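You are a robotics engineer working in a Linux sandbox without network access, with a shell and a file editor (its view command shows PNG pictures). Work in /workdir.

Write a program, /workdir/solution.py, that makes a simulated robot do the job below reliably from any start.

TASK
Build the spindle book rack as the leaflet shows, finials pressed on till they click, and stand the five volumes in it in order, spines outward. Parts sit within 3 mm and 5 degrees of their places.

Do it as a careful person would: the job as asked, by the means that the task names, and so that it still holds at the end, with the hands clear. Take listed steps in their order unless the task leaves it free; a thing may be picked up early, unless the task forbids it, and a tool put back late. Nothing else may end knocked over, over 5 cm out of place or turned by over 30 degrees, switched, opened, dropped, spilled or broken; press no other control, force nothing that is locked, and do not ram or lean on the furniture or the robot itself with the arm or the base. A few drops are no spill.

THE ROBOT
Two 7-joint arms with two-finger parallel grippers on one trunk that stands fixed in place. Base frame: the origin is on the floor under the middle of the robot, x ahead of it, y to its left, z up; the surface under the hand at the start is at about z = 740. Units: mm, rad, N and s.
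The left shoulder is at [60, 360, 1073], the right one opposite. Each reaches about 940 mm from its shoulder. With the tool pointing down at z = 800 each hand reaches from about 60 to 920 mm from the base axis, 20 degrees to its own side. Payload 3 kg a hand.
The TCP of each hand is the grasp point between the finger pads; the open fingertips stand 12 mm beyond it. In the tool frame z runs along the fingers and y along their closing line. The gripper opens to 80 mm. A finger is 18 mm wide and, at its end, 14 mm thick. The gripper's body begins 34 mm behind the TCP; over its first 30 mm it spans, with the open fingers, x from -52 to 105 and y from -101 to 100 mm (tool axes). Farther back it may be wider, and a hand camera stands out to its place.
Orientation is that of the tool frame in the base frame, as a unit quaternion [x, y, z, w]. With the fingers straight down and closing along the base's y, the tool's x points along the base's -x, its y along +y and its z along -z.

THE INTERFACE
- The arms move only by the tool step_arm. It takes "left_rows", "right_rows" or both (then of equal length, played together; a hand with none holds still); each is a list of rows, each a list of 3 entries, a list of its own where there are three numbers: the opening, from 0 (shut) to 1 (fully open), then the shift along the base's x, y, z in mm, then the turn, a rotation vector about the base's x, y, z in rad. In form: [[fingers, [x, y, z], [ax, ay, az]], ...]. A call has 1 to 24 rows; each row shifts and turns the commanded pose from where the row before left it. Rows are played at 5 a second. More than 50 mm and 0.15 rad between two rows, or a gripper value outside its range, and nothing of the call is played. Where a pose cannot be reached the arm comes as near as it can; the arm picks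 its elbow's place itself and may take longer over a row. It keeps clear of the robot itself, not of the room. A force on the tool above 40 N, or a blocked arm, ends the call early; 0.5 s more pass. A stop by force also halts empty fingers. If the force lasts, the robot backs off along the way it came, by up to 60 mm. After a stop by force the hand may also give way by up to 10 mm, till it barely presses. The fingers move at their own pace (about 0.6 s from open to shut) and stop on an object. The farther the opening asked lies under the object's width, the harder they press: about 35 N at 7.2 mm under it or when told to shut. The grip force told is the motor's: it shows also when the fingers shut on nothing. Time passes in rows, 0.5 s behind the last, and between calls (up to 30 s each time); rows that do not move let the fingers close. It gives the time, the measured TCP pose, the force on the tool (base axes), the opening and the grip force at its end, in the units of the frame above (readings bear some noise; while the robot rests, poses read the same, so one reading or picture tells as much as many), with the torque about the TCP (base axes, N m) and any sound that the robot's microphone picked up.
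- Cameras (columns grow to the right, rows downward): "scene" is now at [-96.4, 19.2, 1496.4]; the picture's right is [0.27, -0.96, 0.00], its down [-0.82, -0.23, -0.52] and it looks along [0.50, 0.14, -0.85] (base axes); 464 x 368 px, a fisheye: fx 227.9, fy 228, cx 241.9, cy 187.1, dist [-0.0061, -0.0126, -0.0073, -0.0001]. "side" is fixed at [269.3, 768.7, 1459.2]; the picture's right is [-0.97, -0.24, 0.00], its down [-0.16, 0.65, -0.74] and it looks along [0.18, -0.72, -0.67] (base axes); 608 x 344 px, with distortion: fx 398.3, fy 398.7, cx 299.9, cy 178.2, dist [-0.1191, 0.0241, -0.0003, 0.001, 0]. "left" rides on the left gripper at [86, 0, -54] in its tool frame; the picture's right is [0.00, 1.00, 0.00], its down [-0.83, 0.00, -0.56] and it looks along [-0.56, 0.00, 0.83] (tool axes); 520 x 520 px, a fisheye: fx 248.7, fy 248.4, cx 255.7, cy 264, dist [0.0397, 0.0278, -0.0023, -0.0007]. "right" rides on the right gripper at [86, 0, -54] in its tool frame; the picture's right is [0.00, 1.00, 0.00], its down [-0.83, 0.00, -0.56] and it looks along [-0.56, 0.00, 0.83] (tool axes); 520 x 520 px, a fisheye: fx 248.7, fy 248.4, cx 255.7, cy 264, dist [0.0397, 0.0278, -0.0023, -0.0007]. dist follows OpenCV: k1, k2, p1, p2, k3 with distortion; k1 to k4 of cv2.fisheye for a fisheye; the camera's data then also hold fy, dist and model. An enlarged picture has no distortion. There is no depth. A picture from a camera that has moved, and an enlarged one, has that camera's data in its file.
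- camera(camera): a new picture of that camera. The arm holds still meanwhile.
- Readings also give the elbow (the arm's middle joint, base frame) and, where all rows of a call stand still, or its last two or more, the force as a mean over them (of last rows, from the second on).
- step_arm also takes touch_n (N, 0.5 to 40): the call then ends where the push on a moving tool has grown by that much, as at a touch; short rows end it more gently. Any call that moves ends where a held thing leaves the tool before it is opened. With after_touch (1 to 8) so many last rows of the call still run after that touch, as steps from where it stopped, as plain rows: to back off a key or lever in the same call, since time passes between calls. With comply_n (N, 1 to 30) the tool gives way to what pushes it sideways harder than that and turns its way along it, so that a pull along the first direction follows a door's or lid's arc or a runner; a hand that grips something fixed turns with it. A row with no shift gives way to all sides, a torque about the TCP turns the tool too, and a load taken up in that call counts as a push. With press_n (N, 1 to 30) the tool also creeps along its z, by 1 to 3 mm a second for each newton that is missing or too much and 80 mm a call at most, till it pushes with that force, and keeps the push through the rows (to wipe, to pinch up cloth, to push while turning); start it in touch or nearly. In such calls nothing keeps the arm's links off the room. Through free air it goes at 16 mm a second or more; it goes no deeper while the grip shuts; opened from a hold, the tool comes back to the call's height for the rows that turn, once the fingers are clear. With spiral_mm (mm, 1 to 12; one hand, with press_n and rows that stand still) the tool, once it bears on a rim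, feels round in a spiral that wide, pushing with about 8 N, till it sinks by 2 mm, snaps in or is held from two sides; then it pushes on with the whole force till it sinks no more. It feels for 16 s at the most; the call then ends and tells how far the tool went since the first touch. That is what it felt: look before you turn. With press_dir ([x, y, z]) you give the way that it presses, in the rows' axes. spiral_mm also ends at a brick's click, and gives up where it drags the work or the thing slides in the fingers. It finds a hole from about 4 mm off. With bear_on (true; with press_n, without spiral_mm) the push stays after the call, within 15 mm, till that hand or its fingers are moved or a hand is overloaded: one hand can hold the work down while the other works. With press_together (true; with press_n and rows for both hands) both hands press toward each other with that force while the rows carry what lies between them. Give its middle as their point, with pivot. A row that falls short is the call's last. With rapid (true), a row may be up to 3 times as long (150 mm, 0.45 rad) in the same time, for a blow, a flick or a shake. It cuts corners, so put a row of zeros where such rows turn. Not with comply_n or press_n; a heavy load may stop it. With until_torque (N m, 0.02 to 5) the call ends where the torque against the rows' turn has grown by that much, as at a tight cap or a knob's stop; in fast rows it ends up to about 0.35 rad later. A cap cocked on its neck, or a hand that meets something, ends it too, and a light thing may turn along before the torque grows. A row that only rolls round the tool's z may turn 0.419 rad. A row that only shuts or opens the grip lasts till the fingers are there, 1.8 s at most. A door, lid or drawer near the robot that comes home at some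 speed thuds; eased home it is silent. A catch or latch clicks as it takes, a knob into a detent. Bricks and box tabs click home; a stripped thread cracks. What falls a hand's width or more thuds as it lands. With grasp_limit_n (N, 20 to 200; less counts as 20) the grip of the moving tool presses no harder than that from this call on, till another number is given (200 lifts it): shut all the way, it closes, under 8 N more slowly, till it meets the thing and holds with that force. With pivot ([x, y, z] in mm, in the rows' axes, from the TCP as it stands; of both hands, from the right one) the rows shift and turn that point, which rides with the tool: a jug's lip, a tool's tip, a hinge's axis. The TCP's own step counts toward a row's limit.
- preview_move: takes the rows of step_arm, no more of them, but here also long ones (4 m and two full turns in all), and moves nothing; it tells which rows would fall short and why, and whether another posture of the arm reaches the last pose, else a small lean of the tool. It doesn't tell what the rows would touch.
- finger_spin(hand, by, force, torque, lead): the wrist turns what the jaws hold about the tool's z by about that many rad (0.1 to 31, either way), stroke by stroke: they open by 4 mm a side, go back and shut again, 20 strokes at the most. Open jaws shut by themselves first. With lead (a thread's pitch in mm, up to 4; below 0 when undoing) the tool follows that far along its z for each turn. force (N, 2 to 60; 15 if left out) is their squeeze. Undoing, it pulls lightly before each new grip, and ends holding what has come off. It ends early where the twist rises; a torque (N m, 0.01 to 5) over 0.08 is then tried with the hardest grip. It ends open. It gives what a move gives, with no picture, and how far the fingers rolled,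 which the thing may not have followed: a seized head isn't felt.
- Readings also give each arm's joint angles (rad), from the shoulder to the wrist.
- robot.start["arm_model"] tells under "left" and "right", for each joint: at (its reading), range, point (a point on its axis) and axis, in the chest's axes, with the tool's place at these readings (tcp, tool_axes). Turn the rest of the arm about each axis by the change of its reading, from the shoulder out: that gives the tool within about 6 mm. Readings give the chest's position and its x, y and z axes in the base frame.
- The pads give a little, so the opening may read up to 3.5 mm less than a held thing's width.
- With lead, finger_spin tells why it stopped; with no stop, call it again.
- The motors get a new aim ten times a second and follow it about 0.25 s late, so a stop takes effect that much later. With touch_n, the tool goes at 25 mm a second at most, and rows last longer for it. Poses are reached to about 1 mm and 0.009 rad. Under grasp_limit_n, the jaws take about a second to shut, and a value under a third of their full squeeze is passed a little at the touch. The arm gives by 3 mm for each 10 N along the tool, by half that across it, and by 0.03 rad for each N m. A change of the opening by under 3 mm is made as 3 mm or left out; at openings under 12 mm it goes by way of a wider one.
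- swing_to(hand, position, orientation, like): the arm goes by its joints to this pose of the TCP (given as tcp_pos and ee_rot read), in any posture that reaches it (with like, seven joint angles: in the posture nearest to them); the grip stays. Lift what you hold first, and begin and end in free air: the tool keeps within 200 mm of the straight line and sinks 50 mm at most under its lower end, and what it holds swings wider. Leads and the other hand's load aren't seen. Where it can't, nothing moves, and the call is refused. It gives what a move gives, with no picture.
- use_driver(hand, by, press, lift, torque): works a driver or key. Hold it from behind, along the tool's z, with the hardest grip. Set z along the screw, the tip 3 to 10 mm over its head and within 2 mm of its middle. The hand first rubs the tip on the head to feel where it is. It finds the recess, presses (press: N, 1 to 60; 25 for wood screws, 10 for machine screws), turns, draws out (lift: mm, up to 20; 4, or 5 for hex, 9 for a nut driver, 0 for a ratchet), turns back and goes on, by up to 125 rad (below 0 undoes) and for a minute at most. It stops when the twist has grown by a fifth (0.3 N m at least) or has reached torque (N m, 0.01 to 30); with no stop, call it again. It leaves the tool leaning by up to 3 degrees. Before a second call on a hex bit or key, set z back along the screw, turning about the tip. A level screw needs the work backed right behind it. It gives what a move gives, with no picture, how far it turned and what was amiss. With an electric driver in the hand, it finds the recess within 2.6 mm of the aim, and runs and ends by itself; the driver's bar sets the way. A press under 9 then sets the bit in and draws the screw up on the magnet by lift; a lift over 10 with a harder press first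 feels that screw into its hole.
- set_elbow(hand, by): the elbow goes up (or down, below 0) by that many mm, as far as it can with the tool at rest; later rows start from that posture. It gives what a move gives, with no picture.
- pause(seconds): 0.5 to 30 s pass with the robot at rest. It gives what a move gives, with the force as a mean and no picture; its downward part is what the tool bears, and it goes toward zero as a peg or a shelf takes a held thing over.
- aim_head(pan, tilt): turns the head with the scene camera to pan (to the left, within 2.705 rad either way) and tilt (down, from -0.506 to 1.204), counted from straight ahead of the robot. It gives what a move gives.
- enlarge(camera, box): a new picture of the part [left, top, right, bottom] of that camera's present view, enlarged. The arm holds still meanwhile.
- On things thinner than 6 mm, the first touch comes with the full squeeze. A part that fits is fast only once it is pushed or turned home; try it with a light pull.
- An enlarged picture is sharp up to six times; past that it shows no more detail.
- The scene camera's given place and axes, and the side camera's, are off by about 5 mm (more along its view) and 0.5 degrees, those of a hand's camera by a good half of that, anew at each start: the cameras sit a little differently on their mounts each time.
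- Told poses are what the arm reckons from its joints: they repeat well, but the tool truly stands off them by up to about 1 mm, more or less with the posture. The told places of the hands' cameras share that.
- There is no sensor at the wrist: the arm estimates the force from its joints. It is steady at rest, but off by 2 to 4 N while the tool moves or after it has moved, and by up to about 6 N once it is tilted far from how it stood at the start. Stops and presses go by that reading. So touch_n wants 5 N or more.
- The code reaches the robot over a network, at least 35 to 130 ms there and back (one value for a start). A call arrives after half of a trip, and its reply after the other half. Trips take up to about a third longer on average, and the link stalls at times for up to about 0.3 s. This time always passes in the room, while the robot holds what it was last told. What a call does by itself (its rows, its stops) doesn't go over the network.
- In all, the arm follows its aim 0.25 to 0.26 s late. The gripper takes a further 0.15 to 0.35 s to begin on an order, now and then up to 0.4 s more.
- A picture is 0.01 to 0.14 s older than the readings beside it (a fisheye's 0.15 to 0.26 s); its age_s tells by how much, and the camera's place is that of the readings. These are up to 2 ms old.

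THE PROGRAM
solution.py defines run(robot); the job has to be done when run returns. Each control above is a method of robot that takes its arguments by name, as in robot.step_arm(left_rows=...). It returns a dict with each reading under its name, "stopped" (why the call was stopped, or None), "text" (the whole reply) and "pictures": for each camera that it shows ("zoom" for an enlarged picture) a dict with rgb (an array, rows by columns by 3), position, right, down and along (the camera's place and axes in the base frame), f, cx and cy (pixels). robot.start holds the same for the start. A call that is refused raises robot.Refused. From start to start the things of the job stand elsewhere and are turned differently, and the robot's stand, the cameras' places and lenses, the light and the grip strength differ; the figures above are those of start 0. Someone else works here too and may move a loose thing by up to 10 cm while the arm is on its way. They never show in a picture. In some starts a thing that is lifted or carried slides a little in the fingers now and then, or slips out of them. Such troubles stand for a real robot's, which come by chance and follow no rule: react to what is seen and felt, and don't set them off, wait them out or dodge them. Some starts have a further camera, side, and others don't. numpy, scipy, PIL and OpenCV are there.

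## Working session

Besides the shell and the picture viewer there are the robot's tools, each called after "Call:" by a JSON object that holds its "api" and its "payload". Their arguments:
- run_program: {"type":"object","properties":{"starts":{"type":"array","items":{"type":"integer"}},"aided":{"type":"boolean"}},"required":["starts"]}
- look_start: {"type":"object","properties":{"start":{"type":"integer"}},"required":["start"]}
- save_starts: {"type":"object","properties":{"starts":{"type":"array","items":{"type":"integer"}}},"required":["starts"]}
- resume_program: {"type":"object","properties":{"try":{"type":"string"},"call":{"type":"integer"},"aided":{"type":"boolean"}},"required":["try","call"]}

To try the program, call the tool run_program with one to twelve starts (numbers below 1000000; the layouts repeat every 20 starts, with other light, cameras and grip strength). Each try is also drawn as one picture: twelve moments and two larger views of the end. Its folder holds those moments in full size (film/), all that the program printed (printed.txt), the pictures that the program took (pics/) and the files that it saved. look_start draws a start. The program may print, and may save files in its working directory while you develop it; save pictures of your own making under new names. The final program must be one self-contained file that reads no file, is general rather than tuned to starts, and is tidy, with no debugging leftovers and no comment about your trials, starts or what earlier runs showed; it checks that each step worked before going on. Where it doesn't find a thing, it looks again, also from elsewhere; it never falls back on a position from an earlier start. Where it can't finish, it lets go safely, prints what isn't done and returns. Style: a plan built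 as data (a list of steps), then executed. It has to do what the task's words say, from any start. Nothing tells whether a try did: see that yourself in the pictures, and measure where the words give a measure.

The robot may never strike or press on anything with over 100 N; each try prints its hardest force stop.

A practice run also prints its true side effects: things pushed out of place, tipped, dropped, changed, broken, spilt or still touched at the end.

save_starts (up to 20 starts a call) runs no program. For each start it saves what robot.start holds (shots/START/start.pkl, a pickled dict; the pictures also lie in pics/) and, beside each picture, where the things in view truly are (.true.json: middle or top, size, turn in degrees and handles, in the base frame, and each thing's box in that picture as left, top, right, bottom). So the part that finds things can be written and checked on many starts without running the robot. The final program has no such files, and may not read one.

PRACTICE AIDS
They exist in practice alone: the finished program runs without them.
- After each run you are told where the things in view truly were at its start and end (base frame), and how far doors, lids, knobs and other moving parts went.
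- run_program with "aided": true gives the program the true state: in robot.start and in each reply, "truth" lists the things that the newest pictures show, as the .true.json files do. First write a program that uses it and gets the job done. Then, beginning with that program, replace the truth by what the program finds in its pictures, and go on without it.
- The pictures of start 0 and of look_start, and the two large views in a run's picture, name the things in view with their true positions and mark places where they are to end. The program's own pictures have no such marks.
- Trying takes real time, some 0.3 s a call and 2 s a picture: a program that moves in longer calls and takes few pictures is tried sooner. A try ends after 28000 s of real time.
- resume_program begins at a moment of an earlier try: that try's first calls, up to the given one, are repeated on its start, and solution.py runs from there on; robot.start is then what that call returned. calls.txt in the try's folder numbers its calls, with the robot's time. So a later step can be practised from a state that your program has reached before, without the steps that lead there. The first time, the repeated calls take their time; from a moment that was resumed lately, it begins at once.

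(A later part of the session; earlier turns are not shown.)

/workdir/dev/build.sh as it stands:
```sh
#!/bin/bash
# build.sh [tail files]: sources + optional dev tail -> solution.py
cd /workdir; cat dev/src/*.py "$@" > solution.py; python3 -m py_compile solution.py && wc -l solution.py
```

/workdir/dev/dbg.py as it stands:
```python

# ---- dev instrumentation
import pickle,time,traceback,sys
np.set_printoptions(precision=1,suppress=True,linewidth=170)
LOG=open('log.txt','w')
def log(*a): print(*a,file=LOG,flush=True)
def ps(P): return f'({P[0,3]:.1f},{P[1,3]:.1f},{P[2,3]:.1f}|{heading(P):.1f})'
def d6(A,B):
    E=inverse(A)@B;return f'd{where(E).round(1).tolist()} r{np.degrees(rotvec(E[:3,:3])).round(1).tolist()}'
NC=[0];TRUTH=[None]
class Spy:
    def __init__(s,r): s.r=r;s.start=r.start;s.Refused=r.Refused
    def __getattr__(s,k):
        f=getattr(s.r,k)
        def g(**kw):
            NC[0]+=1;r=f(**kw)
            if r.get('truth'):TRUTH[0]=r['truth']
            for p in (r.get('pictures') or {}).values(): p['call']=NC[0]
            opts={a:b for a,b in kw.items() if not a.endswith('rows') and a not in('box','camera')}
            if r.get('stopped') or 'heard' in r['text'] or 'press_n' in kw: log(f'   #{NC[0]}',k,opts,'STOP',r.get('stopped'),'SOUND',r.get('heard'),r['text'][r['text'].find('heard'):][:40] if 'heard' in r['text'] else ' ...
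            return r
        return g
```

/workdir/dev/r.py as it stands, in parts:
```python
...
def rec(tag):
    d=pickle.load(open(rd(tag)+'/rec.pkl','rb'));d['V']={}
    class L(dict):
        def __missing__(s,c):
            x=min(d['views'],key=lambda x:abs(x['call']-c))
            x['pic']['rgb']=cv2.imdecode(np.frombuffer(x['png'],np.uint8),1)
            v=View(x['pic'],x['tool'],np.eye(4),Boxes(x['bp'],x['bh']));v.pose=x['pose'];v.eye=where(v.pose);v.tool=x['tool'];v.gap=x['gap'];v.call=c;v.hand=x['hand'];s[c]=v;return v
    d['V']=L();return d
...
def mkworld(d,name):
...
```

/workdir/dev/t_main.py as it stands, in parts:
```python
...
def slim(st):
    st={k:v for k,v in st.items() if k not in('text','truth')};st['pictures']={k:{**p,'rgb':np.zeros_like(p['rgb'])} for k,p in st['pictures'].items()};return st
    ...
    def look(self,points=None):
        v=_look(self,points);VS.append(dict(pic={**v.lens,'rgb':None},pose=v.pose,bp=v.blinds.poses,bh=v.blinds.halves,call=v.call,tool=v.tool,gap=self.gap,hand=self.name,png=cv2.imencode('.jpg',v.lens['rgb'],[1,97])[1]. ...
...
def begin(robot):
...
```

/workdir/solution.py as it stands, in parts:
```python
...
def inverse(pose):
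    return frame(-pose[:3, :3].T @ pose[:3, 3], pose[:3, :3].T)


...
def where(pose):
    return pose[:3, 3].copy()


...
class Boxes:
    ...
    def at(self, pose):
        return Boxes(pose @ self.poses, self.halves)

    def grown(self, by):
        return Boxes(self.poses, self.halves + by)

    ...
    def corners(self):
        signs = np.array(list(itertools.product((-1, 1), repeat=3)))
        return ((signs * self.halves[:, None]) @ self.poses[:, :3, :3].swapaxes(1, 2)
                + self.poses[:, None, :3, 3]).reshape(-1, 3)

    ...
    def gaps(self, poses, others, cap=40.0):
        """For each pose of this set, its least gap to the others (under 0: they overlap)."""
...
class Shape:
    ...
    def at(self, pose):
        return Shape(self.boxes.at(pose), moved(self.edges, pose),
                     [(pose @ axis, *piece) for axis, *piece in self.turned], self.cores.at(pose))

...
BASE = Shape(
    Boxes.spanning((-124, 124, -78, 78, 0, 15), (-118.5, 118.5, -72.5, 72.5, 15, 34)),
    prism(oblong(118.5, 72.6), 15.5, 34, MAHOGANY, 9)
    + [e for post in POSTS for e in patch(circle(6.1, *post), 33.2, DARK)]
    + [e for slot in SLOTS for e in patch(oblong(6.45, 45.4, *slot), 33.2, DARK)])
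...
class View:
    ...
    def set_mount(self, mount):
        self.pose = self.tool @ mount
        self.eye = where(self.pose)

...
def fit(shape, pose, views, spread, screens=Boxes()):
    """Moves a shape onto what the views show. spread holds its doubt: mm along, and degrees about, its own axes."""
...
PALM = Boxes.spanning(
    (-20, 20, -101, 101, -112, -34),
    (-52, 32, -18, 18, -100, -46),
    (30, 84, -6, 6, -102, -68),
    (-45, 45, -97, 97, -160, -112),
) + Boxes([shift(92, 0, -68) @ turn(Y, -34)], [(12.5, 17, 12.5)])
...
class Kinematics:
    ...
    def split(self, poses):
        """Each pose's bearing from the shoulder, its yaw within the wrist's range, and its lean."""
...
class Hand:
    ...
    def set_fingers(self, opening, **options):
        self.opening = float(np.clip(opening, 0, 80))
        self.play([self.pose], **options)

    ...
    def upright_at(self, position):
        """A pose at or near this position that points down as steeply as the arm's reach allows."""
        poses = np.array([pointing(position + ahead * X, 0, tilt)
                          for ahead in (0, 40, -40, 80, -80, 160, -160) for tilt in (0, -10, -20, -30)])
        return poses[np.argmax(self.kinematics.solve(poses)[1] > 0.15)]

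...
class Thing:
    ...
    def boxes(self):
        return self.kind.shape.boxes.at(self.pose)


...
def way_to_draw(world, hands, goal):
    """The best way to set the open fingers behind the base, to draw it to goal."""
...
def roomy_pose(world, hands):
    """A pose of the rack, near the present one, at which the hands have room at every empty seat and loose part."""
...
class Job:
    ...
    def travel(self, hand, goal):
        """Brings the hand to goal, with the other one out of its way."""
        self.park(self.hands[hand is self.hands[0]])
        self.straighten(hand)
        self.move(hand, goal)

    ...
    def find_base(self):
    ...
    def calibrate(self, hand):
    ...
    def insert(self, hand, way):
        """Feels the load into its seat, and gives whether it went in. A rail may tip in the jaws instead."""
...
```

Call:
{"api": "run_program", "payload": {"starts": [200,201,246,247,211,242], "aided": true}}

```text
start 200: the program crashed; ended at 0 s after 0 calls; force stops 0; side effects: none; picture: runs/047_start200/film.png
truly, at the start (base frame, mm): rack base middle [518.0, 125.0, 757.0], turned -90.0 degrees; spindle middle [580.0, -64.0, 796.0], turned 1.0 degrees; spindle middle [581.0, -114.0, 796.0], turned 1.0 degrees; spindle middle [581.0, -164.0, 796.0], turned 1.0 degrees; spindle middle [582.0, -214.0, 796.0], turned 1.0 degrees; long rail middle [361.0, 132.0, 747.0], turned -78.0 degrees; short rail middle [299.0, 255.0, 747.0], turned 1.0 degrees; short rail middle [337.0, -110.0, 747.0], turned 163.0 degrees; divider middle [478.0, -110.0, 784.0], turned -90.0 degrees; divider middle [478.0, -158.0, 784.0], turned -90.0 degrees; divider middle [478.0, -206.0, 784.0], turned -90.0 degrees; divider middle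 [478.0, -254.0, 784.0], turned -90.0 degrees; red volume middle [553.0, 432.0, 817.0], turned -95.0 degrees; blue volume middle [409.0, 346.0, 817.0], turned -95.0 degrees; yellow volume middle [547.0, 366.0, 817.0], turned -95.0 degrees; green volume middle [541.0, 300.0, 817.0], turned -95.0 degrees
truly, at the end (base frame, mm): rack base middle [518.0, 125.0, 757.0], turned -90.0 degrees; spindle middle [580.0, -64.0, 796.0], turned 1.0 degrees; spindle middle [581.0, -114.0, 796.0], turned 1.0 degrees; spindle middle [581.0, -164.0, 796.0], turned 1.0 degrees; spindle middle [582.0, -214.0, 796.0], turned 1.0 degrees; long rail middle [361.0, 132.0, 747.0], turned -78.0 degrees; short rail middle [299.0, 255.0, 747.0], turned 1.0 degrees; short rail middle [337.0, -110.0, 747.0], turned 163.0 degrees; divider middle [478.0, -110.0, 784.0], turned -90.0 degrees; divider middle [478.0, -158.0, 784.0], turned -90.0 degrees; divider middle [478.0, -206.0, 784.0], turned -90.0 degrees; divider middle [478.0, -254.0, 784.0], turned -90.0 degrees; red volume middle [553.0, 432.0, 817.0], turned -95.0 degrees; blue volume middle [409.0, 346.0, 817.0], turned -95.0 degrees; yellow volume middle [547.0, 366.0, 817.0], turned -95.0 degrees; green volume middle [541.0, 300.0, 817.0], turned -95.0 degrees
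Traceback (most recent call last):
  File "solution.py", line 2312, in run
    job=begin(robot);dropper(job);rng=np.random.default_rng(int(abs(robot.start['right_tcp_pos'][0])*10));out=[]
                     ^^^^^^^
NameError: name 'dropper' is not defined

start 201: the program crashed; ended at 0 s after 0 calls; force stops 0; side effects: none; picture: runs/047_start201/film.png
truly, at the start (base frame, mm): rack base middle [510.0, 18.0, 757.0], turned 86.0 degrees; spindle middle [595.0, -164.0, 796.0], turned -4.0 degrees; spindle middle [592.0, -214.0, 796.0], turned -4.0 degrees; spindle middle [588.0, -264.0, 796.0], turned -4.0 degrees; spindle middle [585.0, -314.0, 796.0], turned -4.0 degrees; long rail middle [352.0, 43.0, 747.0], turned -87.0 degrees; short rail middle [288.0, -11.0, 747.0], turned -14.0 degrees; short rail middle [322.0, -290.0, 747.0], turned 176.0 degrees; divider middle [485.0, -163.0, 784.0], turned -90.0 degrees; divider middle [485.0, -211.0, 784.0], turned -90.0 degrees; divider middle [485.0, -259.0, 784.0], turned -90.0 degrees; divider middle [485.0, -307.0, 784.0], turned -90.0 degrees; red volume middle [553.0, 338.0, 817.0], turned -98.0 degrees; blue volume middle [405.0, 259.0, 817.0], turned -98.0 degrees; yellow volume middle [544.0, 273.0, 817.0], turned -98.0 degrees; green volume middle [535.0, 207.0, 817.0], turned -98.0 degrees
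truly, at the end (base frame, mm): rack base middle [510.0, 18.0, 757.0], turned 86.0 degrees; spindle middle [595.0, -164.0, 796.0], turned -4.0 degrees; spindle middle [592.0, -214.0, 796.0], turned -4.0 degrees; spindle middle [588.0, -264.0, 796.0], turned -4.0 degrees; spindle middle [585.0, -314.0, 796.0], turned -4.0 degrees; long rail middle [352.0, 43.0, 747.0], turned -87.0 degrees; short rail middle [288.0, -11.0, 747.0], turned -14.0 degrees; short rail middle [322.0, -290.0, 747.0], turned 176.0 degrees; divider middle [485.0, -163.0, 784.0], turned -90.0 degrees; divider middle [485.0, -211.0, 784.0], turned -90.0 degrees; divider middle [485.0, -259.0, 784.0], turned -90.0 degrees; divider middle [485.0, -307.0, 784.0], turned -90.0 degrees; red volume middle [553.0, 338.0, 817.0], turned -98.0 degrees; blue volume middle [405.0, 259.0, 817.0], turned -98.0 degrees; yellow volume middle [544.0, 273.0, 817.0], turned -98.0 degrees; green volume middle [535.0, 207.0, 817.0], turned -98.0 degrees
Traceback (most recent call last):
  File "solution.py", line 2312, in run
    job=begin(robot);dropper(job);rng=np.random.default_rng(int(abs(robot.start['right_tcp_pos'][0])*10));out=[]
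                     ^^^^^^^
NameError: name 'dropper' is not defined

start 246: the program crashed; ended at 0 s after 0 calls; force stops 0; side effects: none; picture: runs/047_start246/film.png
truly, at the start (base frame, mm): rack base middle [582.0, 58.0, 757.0], turned -92.0 degrees; spindle middle [645.0, -110.0, 796.0], turned 0.0 degrees; spindle middle [645.0, -160.0, 796.0], turned 0.0 degrees; spindle middle [645.0, -210.0, 796.0], turned 0.0 degrees; spindle middle [645.0, -260.0, 796.0], turned 0.0 degrees; long rail middle [454.0, 96.0, 747.0], turned -101.0 degrees; short rail middle [383.0, 153.0, 747.0], turned -175.0 degrees; short rail middle [374.0, -89.0, 747.0], turned 49.0 degrees; divider middle [549.0, -152.0, 784.0], turned -94.0 degrees; divider middle [545.0, -200.0, 784.0], turned -94.0 degrees; divider middle [542.0, -248.0, 784.0], turned -94.0 degrees; divider middle [539.0, -296.0, 784.0], turned -94.0 degrees; red volume middle [605.0, 395.0, 817.0], turned -90.0 degrees; blue volume middle [469.0, 296.0, 817.0], turned -90.0 degrees; yellow volume middle [605.0, 329.0, 817.0], turned -90.0 degrees; green volume middle [605.0, 263.0, 817.0], turned -90.0 degrees
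truly, at the end (base frame, mm): rack base middle [582.0, 58.0, 757.0], turned -92.0 degrees; spindle middle [645.0, -110.0, 796.0], turned 0.0 degrees; spindle middle [645.0, -160.0, 796.0], turned 0.0 degrees; spindle middle [645.0, -210.0, 796.0], turned 0.0 degrees; spindle middle [645.0, -260.0, 796.0], turned 0.0 degrees; long rail middle [454.0, 96.0, 747.0], turned -101.0 degrees; short rail middle [383.0, 153.0, 747.0], turned -175.0 degrees; short rail middle [374.0, -89.0, 747.0], turned 49.0 degrees; divider middle [549.0, -152.0, 784.0], turned -94.0 degrees; divider middle [545.0, -200.0, 784.0], turned -94.0 degrees; divider middle [542.0, -248.0, 784.0], turned -94.0 degrees; divider middle [539.0, -296.0, 784.0], turned -94.0 degrees; red volume middle [605.0, 395.0, 817.0], turned -90.0 degrees; blue volume middle [469.0, 296.0, 817.0], turned -90.0 degrees; yellow volume middle [605.0, 329.0, 817.0], turned -90.0 degrees; green volume middle [605.0, 263.0, 817.0], turned -90.0 degrees
Traceback (most recent call last):
  File "solution.py", line 2312, in run
    job=begin(robot);dropper(job);rng=np.random.default_rng(int(abs(robot.start['right_tcp_pos'][0])*10));out=[]
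                     ^^^^^^^
NameError: name 'dropper' is not defined

start 247: the program crashed; ended at 0 s after 0 calls; force stops 0; side effects: none; picture: runs/047_start247/film.png
truly, at the start (base frame, mm): rack base middle [516.0, 64.0, 757.0], turned -91.0 degrees; spindle middle [592.0, -97.0, 796.0], turned 0.0 degrees; spindle middle [593.0, -147.0, 796.0], turned 0.0 degrees; spindle middle [593.0, -197.0, 796.0], turned 0.0 degrees; spindle middle [593.0, -247.0, 796.0], turned 0.0 degrees; long rail middle [376.0, 34.0, 747.0], turned -89.0 degrees; short rail middle [330.0, 152.0, 747.0], turned 0.0 degrees; short rail middle [551.0, -326.0, 747.0], turned -81.0 degrees; divider middle [480.0, -101.0, 784.0], turned -90.0 degrees; divider middle [480.0, -149.0, 784.0], turned -90.0 degrees; divider middle [480.0, -197.0, 784.0], turned -90.0 degrees; divider middle [480.0, -245.0, 784.0], turned -90.0 degrees; red volume middle [549.0, 393.0, 817.0], turned -92.0 degrees; blue volume middle [410.0, 298.0, 817.0], turned -92.0 degrees; yellow volume middle [547.0, 327.0, 817.0], turned -92.0 degrees; green volume middle [545.0, 261.0, 817.0], turned -92.0 degrees
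truly, at the end (base frame, mm): rack base middle [516.0, 64.0, 757.0], turned -91.0 degrees; spindle middle [592.0, -97.0, 796.0], turned 0.0 degrees; spindle middle [593.0, -147.0, 796.0], turned 0.0 degrees; spindle middle [593.0, -197.0, 796.0], turned 0.0 degrees; spindle middle [593.0, -247.0, 796.0], turned 0.0 degrees; long rail middle [376.0, 34.0, 747.0], turned -89.0 degrees; short rail middle [330.0, 152.0, 747.0], turned 0.0 degrees; short rail middle [551.0, -326.0, 747.0], turned -81.0 degrees; divider middle [480.0, -101.0, 784.0], turned -90.0 degrees; divider middle [480.0, -149.0, 784.0], turned -90.0 degrees; divider middle [480.0, -197.0, 784.0], turned -90.0 degrees; divider middle [480.0, -245.0, 784.0], turned -90.0 degrees; red volume middle [549.0, 393.0, 817.0], turned -92.0 degrees; blue volume middle [410.0, 298.0, 817.0], turned -92.0 degrees; yellow volume middle [547.0, 327.0, 817.0], turned -92.0 degrees; green volume middle [545.0, 261.0, 817.0], turned -92.0 degrees
Traceback (most recent call last):
  File "solution.py", line 2312, in run
    job=begin(robot);dropper(job);rng=np.random.default_rng(int(abs(robot.start['right_tcp_pos'][0])*10));out=[]
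                     ^^^^^^^
NameError: name 'dropper' is not defined

start 211: the program crashed; ended at 0 s after 0 calls; force stops 0; side effects: none; picture: runs/047_start211/film.png
truly, at the start (base frame, mm): rack base middle [766.0, 12.0, 757.0], turned -95.0 degrees; spindle middle [845.0, -160.0, 796.0], turned 0.0 degrees; spindle middle [845.0, -210.0, 796.0], turned 0.0 degrees; spindle middle [845.0, -260.0, 796.0], turned 0.0 degrees; spindle middle [845.0, -310.0, 796.0], turned 0.0 degrees; long rail middle [634.0, -32.0, 747.0], turned -98.0 degrees; short rail middle [569.0, -101.0, 747.0], turned 179.0 degrees; short rail middle [506.0, 39.0, 747.0], turned -175.0 degrees; divider middle [740.0, -169.0, 784.0], turned -86.0 degrees; divider middle [744.0, -216.0, 784.0], turned -86.0 degrees; divider middle [747.0, -264.0, 784.0], turned -86.0 degrees; divider middle [750.0, -312.0, 784.0], turned -86.0 degrees; red volume middle [813.0, 331.0, 817.0], turned -90.0 degrees; blue volume middle [677.0, 232.0, 817.0], turned -90.0 degrees; yellow volume middle [813.0, 265.0, 817.0], turned -90.0 degrees; green volume middle [813.0, 199.0, 817.0], turned -90.0 degrees
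truly, at the end (base frame, mm): rack base middle [766.0, 12.0, 757.0], turned -95.0 degrees; spindle middle [845.0, -160.0, 796.0], turned 0.0 degrees; spindle middle [845.0, -210.0, 796.0], turned 0.0 degrees; spindle middle [845.0, -260.0, 796.0], turned 0.0 degrees; spindle middle [845.0, -310.0, 796.0], turned 0.0 degrees; long rail middle [634.0, -32.0, 747.0], turned -98.0 degrees; short rail middle [569.0, -101.0, 747.0], turned 179.0 degrees; short rail middle [506.0, 39.0, 747.0], turned -175.0 degrees; divider middle [740.0, -169.0, 784.0], turned -86.0 degrees; divider middle [744.0, -216.0, 784.0], turned -86.0 degrees; divider middle [747.0, -264.0, 784.0], turned -86.0 degrees; divider middle [750.0, -312.0, 784.0], turned -86.0 degrees; red volume middle [813.0, 331.0, 817.0], turned -90.0 degrees; blue volume middle [677.0, 232.0, 817.0], turned -90.0 degrees; yellow volume middle [813.0, 265.0, 817.0], turned -90.0 degrees; green volume middle [813.0, 199.0, 817.0], turned -90.0 degrees
Traceback (most recent call last):
  File "solution.py", line 2312, in run
    job=begin(robot);dropper(job);rng=np.random.default_rng(int(abs(robot.start['right_tcp_pos'][0])*10));out=[]
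                     ^^^^^^^
NameError: name 'dropper' is not defined

start 242: the program crashed; ended at 0 s after 0 calls; force stops 0; side effects: none; picture: runs/047_start242/film.png
truly, at the start (base frame, mm): rack base middle [727.0, 135.0, 757.0], turned -90.0 degrees; spindle middle [795.0, -60.0, 796.0], turned 0.0 degrees; spindle middle [795.0, -110.0, 796.0], turned 0.0 degrees; spindle middle [795.0, -160.0, 796.0], turned 0.0 degrees; spindle middle [795.0, -210.0, 796.0], turned 0.0 degrees; long rail middle [506.0, -25.0, 747.0], turned 89.0 degrees; short rail middle [494.0, 235.0, 747.0], turned 8.0 degrees; short rail middle [457.0, -10.0, 747.0], turned -179.0 degrees; divider middle [675.0, -48.0, 784.0], turned -87.0 degrees; divider middle [678.0, -96.0, 784.0], turned -87.0 degrees; divider middle [680.0, -144.0, 784.0], turned -87.0 degrees; divider middle [682.0, -192.0, 784.0], turned -87.0 degrees; red volume middle [746.0, 451.0, 817.0], turned -86.0 degrees; blue volume middle [617.0, 344.0, 817.0], turned -86.0 degrees; yellow volume middle [750.0, 385.0, 817.0], turned -86.0 degrees; green volume middle [754.0, 319.0, 817.0], turned -86.0 degrees
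truly, at the end (base frame, mm): rack base middle [727.0, 135.0, 757.0], turned -90.0 degrees; spindle middle [795.0, -60.0, 796.0], turned 0.0 degrees; spindle middle [795.0, -110.0, 796.0], turned 0.0 degrees; spindle middle [795.0, -160.0, 796.0], turned 0.0 degrees; spindle middle [795.0, -210.0, 796.0], turned 0.0 degrees; long rail middle [506.0, -25.0, 747.0], turned 89.0 degrees; short rail middle [494.0, 235.0, 747.0], turned 8.0 degrees; short rail middle [457.0, -10.0, 747.0], turned -179.0 degrees; divider middle [675.0, -48.0, 784.0], turned -87.0 degrees; divider middle [678.0, -96.0, 784.0], turned -87.0 degrees; divider middle [680.0, -144.0, 784.0], turned -87.0 degrees; divider middle [682.0, -192.0, 784.0], turned -87.0 degrees; red volume middle [746.0, 451.0, 817.0], turned -86.0 degrees; blue volume middle [617.0, 344.0, 817.0], turned -86.0 degrees; yellow volume middle [750.0, 385.0, 817.0], turned -86.0 degrees; green volume middle [754.0, 319.0, 817.0], turned -86.0 degrees
Traceback (most recent call last):
  File "solution.py", line 2312, in run
    job=begin(robot);dropper(job);rng=np.random.default_rng(int(abs(robot.start['right_tcp_pos'][0])*10));out=[]
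                     ^^^^^^^
NameError: name 'dropper' is not defined
```

```bash
cd /workdir/dev && PYTHONPATH=. python3 /tmp/e.py && cat > t_x.py <<'E'

def run(robot):
    job=begin(robot);W=job.world
    job.find_base()
    _cc=calibrate_camera
    def cc(hand,rack,bv,fv):
        m0=hand.mount;r=_cc(hand,rack,bv,fv);o=[]
        for v in bv:
            v.set_mount(hand.mount);f=fit(BASE,r.pose,[v],(2,2,.6,0,0,.8));o.append(f"{(where(f.pose)-where(r.pose)).round(1).tolist()}s{f.support:.2f}")
        T=[t for t in job.robot.camera(camera=hand.name)['truth'] if t['name']=='rack base']
        print(hand.name,f's{r.support:.2f}',d6(np.eye(4),hand.mount@inverse(m0)),*o,'T',(T[0]['centre'][:2]-where(r.pose)[:2]).round(1) if T else '');return r
    globals()['calibrate_camera']=cc
    for h in job.hands:
        job.calibrate(h)
        x,y,_=where(W.rack);h.set_fingers(30)
        job.travel(h,h.upright_at((min(x-10,720),y,930)));v=h.look(BASE.boxes.grown(15).at(W.rack).corners());f=fit(BASE,W.rack,[v],(2,2,.6,0,0,.8))
        T=[t for t in TRUTH[0] if t['name']=='rack base'];print('  check',(T[0]['centre']-where(f.pose)-(0,0,17)).round(1),f'{f.support:.2f}')
    pickle.dump(dict(views=VS,fits=FITS,states=STATES,start=slim(job.robot.start)),open('rec.pkl','wb'))
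E
cd .. && dev/build.sh dev/dbg.py dev/t_main.py dev/t_x.py && python3 -m pyflakes solution.py 2>&1 | head; cat > /tmp/b.py <<'E'
import sys;sys.path.insert(0,'/workdir/dev')
from r import *
d=rec('046_start211');W,hands=mkworld(d,'end')
goal=roomy_pose(W,hands);way=way_to_draw(W,hands,goal);T=way.tool
print(way.cost,way.hand.name,where(T),way.hand.kinematics.split(T)[1:],PALM.gaps(T,BASE.boxes.at(W.rack)),PALM.gaps(T,W.backdrop))
E
python3 /tmp/b.py
```

```text
2352 solution.py
python3.13: No module named pyflakes
12.758859821605979 left [851.07   4.75 775.91] (np.float64(-185.21701830111311), array([ 0. ,  0.7, -0. ])) [3.79] [15.64]
```

```bash
cd /workdir; ls; ls dev dev/src; wc -l dev/src/*; cat dev/build.sh; cat dev/t_x.py
```

```text
__pycache__
dev
pics
runs
shots
solution.py
start0
tmp
dev:
build.sh
d.py
dbg.py
dry.py
dry2.sh
ed.py
f1.py
f2.py
f3.py
f4.py
fall.py
k.py
lg.sh
m.py
r.py
res.py
resume.py
slips.py
sm.sh
src
stats.py
sv.py
t_collect.py
t_drop.py
t_go.py
t_main.py
t_survey.py
t_x.py
tb.py
u.py
w.py
x0.py
x1.py

dev/src:
10_geometry.py
20_shapes.py
25_parts.py
30_view.py
32_fit.py
34_scan.py
40_arm.py
45_hand.py
50_world.py
52_survey.py
55_plan.py
60_job.py
70_run.py
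   163 dev/src/10_geometry.py
   139 dev/src/20_shapes.py
   211 dev/src/25_parts.py
    56 dev/src/30_view.py
   122 dev/src/32_fit.py
    57 dev/src/34_scan.py
   106 dev/src/40_arm.py
   145 dev/src/45_hand.py
   105 dev/src/50_world.py
   181 dev/src/52_survey.py
   307 dev/src/55_plan.py
   552 dev/src/60_job.py
    23 dev/src/70_run.py
  2167 total
#!/bin/bash
# build.sh [tail files]: sources + optional dev tail -> solution.py
cd /workdir; cat dev/src/*.py "$@" > solution.py; python3 -m py_compile solution.py && wc -l solution.py

def run(robot):
    job=begin(robot);W=job.world
    job.find_base()
    _cc=calibrate_camera
    def cc(hand,rack,bv,fv):
        m0=hand.mount;r=_cc(hand,rack,bv,fv);o=[]
        for v in bv:
            v.set_mount(hand.mount);f=fit(BASE,r.pose,[v],(2,2,.6,0,0,.8));o.append(f"{(where(f.pose)-where(r.pose)).round(1).tolist()}s{f.support:.2f}")
        T=[t for t in job.robot.camera(camera=hand.name)['truth'] if t['name']=='rack base']
        print(hand.name,f's{r.support:.2f}',d6(np.eye(4),hand.mount@inverse(m0)),*o,'T',(T[0]['centre'][:2]-where(r.pose)[:2]).round(1) if T else '');return r
    globals()['calibrate_camera']=cc
    for h in job.hands:
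        job.calibrate(h)
        x,y,_=where(W.rack);h.set_fingers(30)
        job.travel(h,h.upright_at((min(x-10,720),y,930)));v=h.look(BASE.boxes.grown(15).at(W.rack).corners());f=fit(BASE,W.rack,[v],(2,2,.6,0,0,.8))
        T=[t for t in TRUTH[0] if t['name']=='rack base'];print('  check',(T[0]['centre']-where(f.pose)-(0,0,17)).round(1),f'{f.support:.2f}')
    pickle.dump(dict(views=VS,fits=FITS,states=STATES,start=slim(job.robot.start)),open('rec.pkl','wb'))
```

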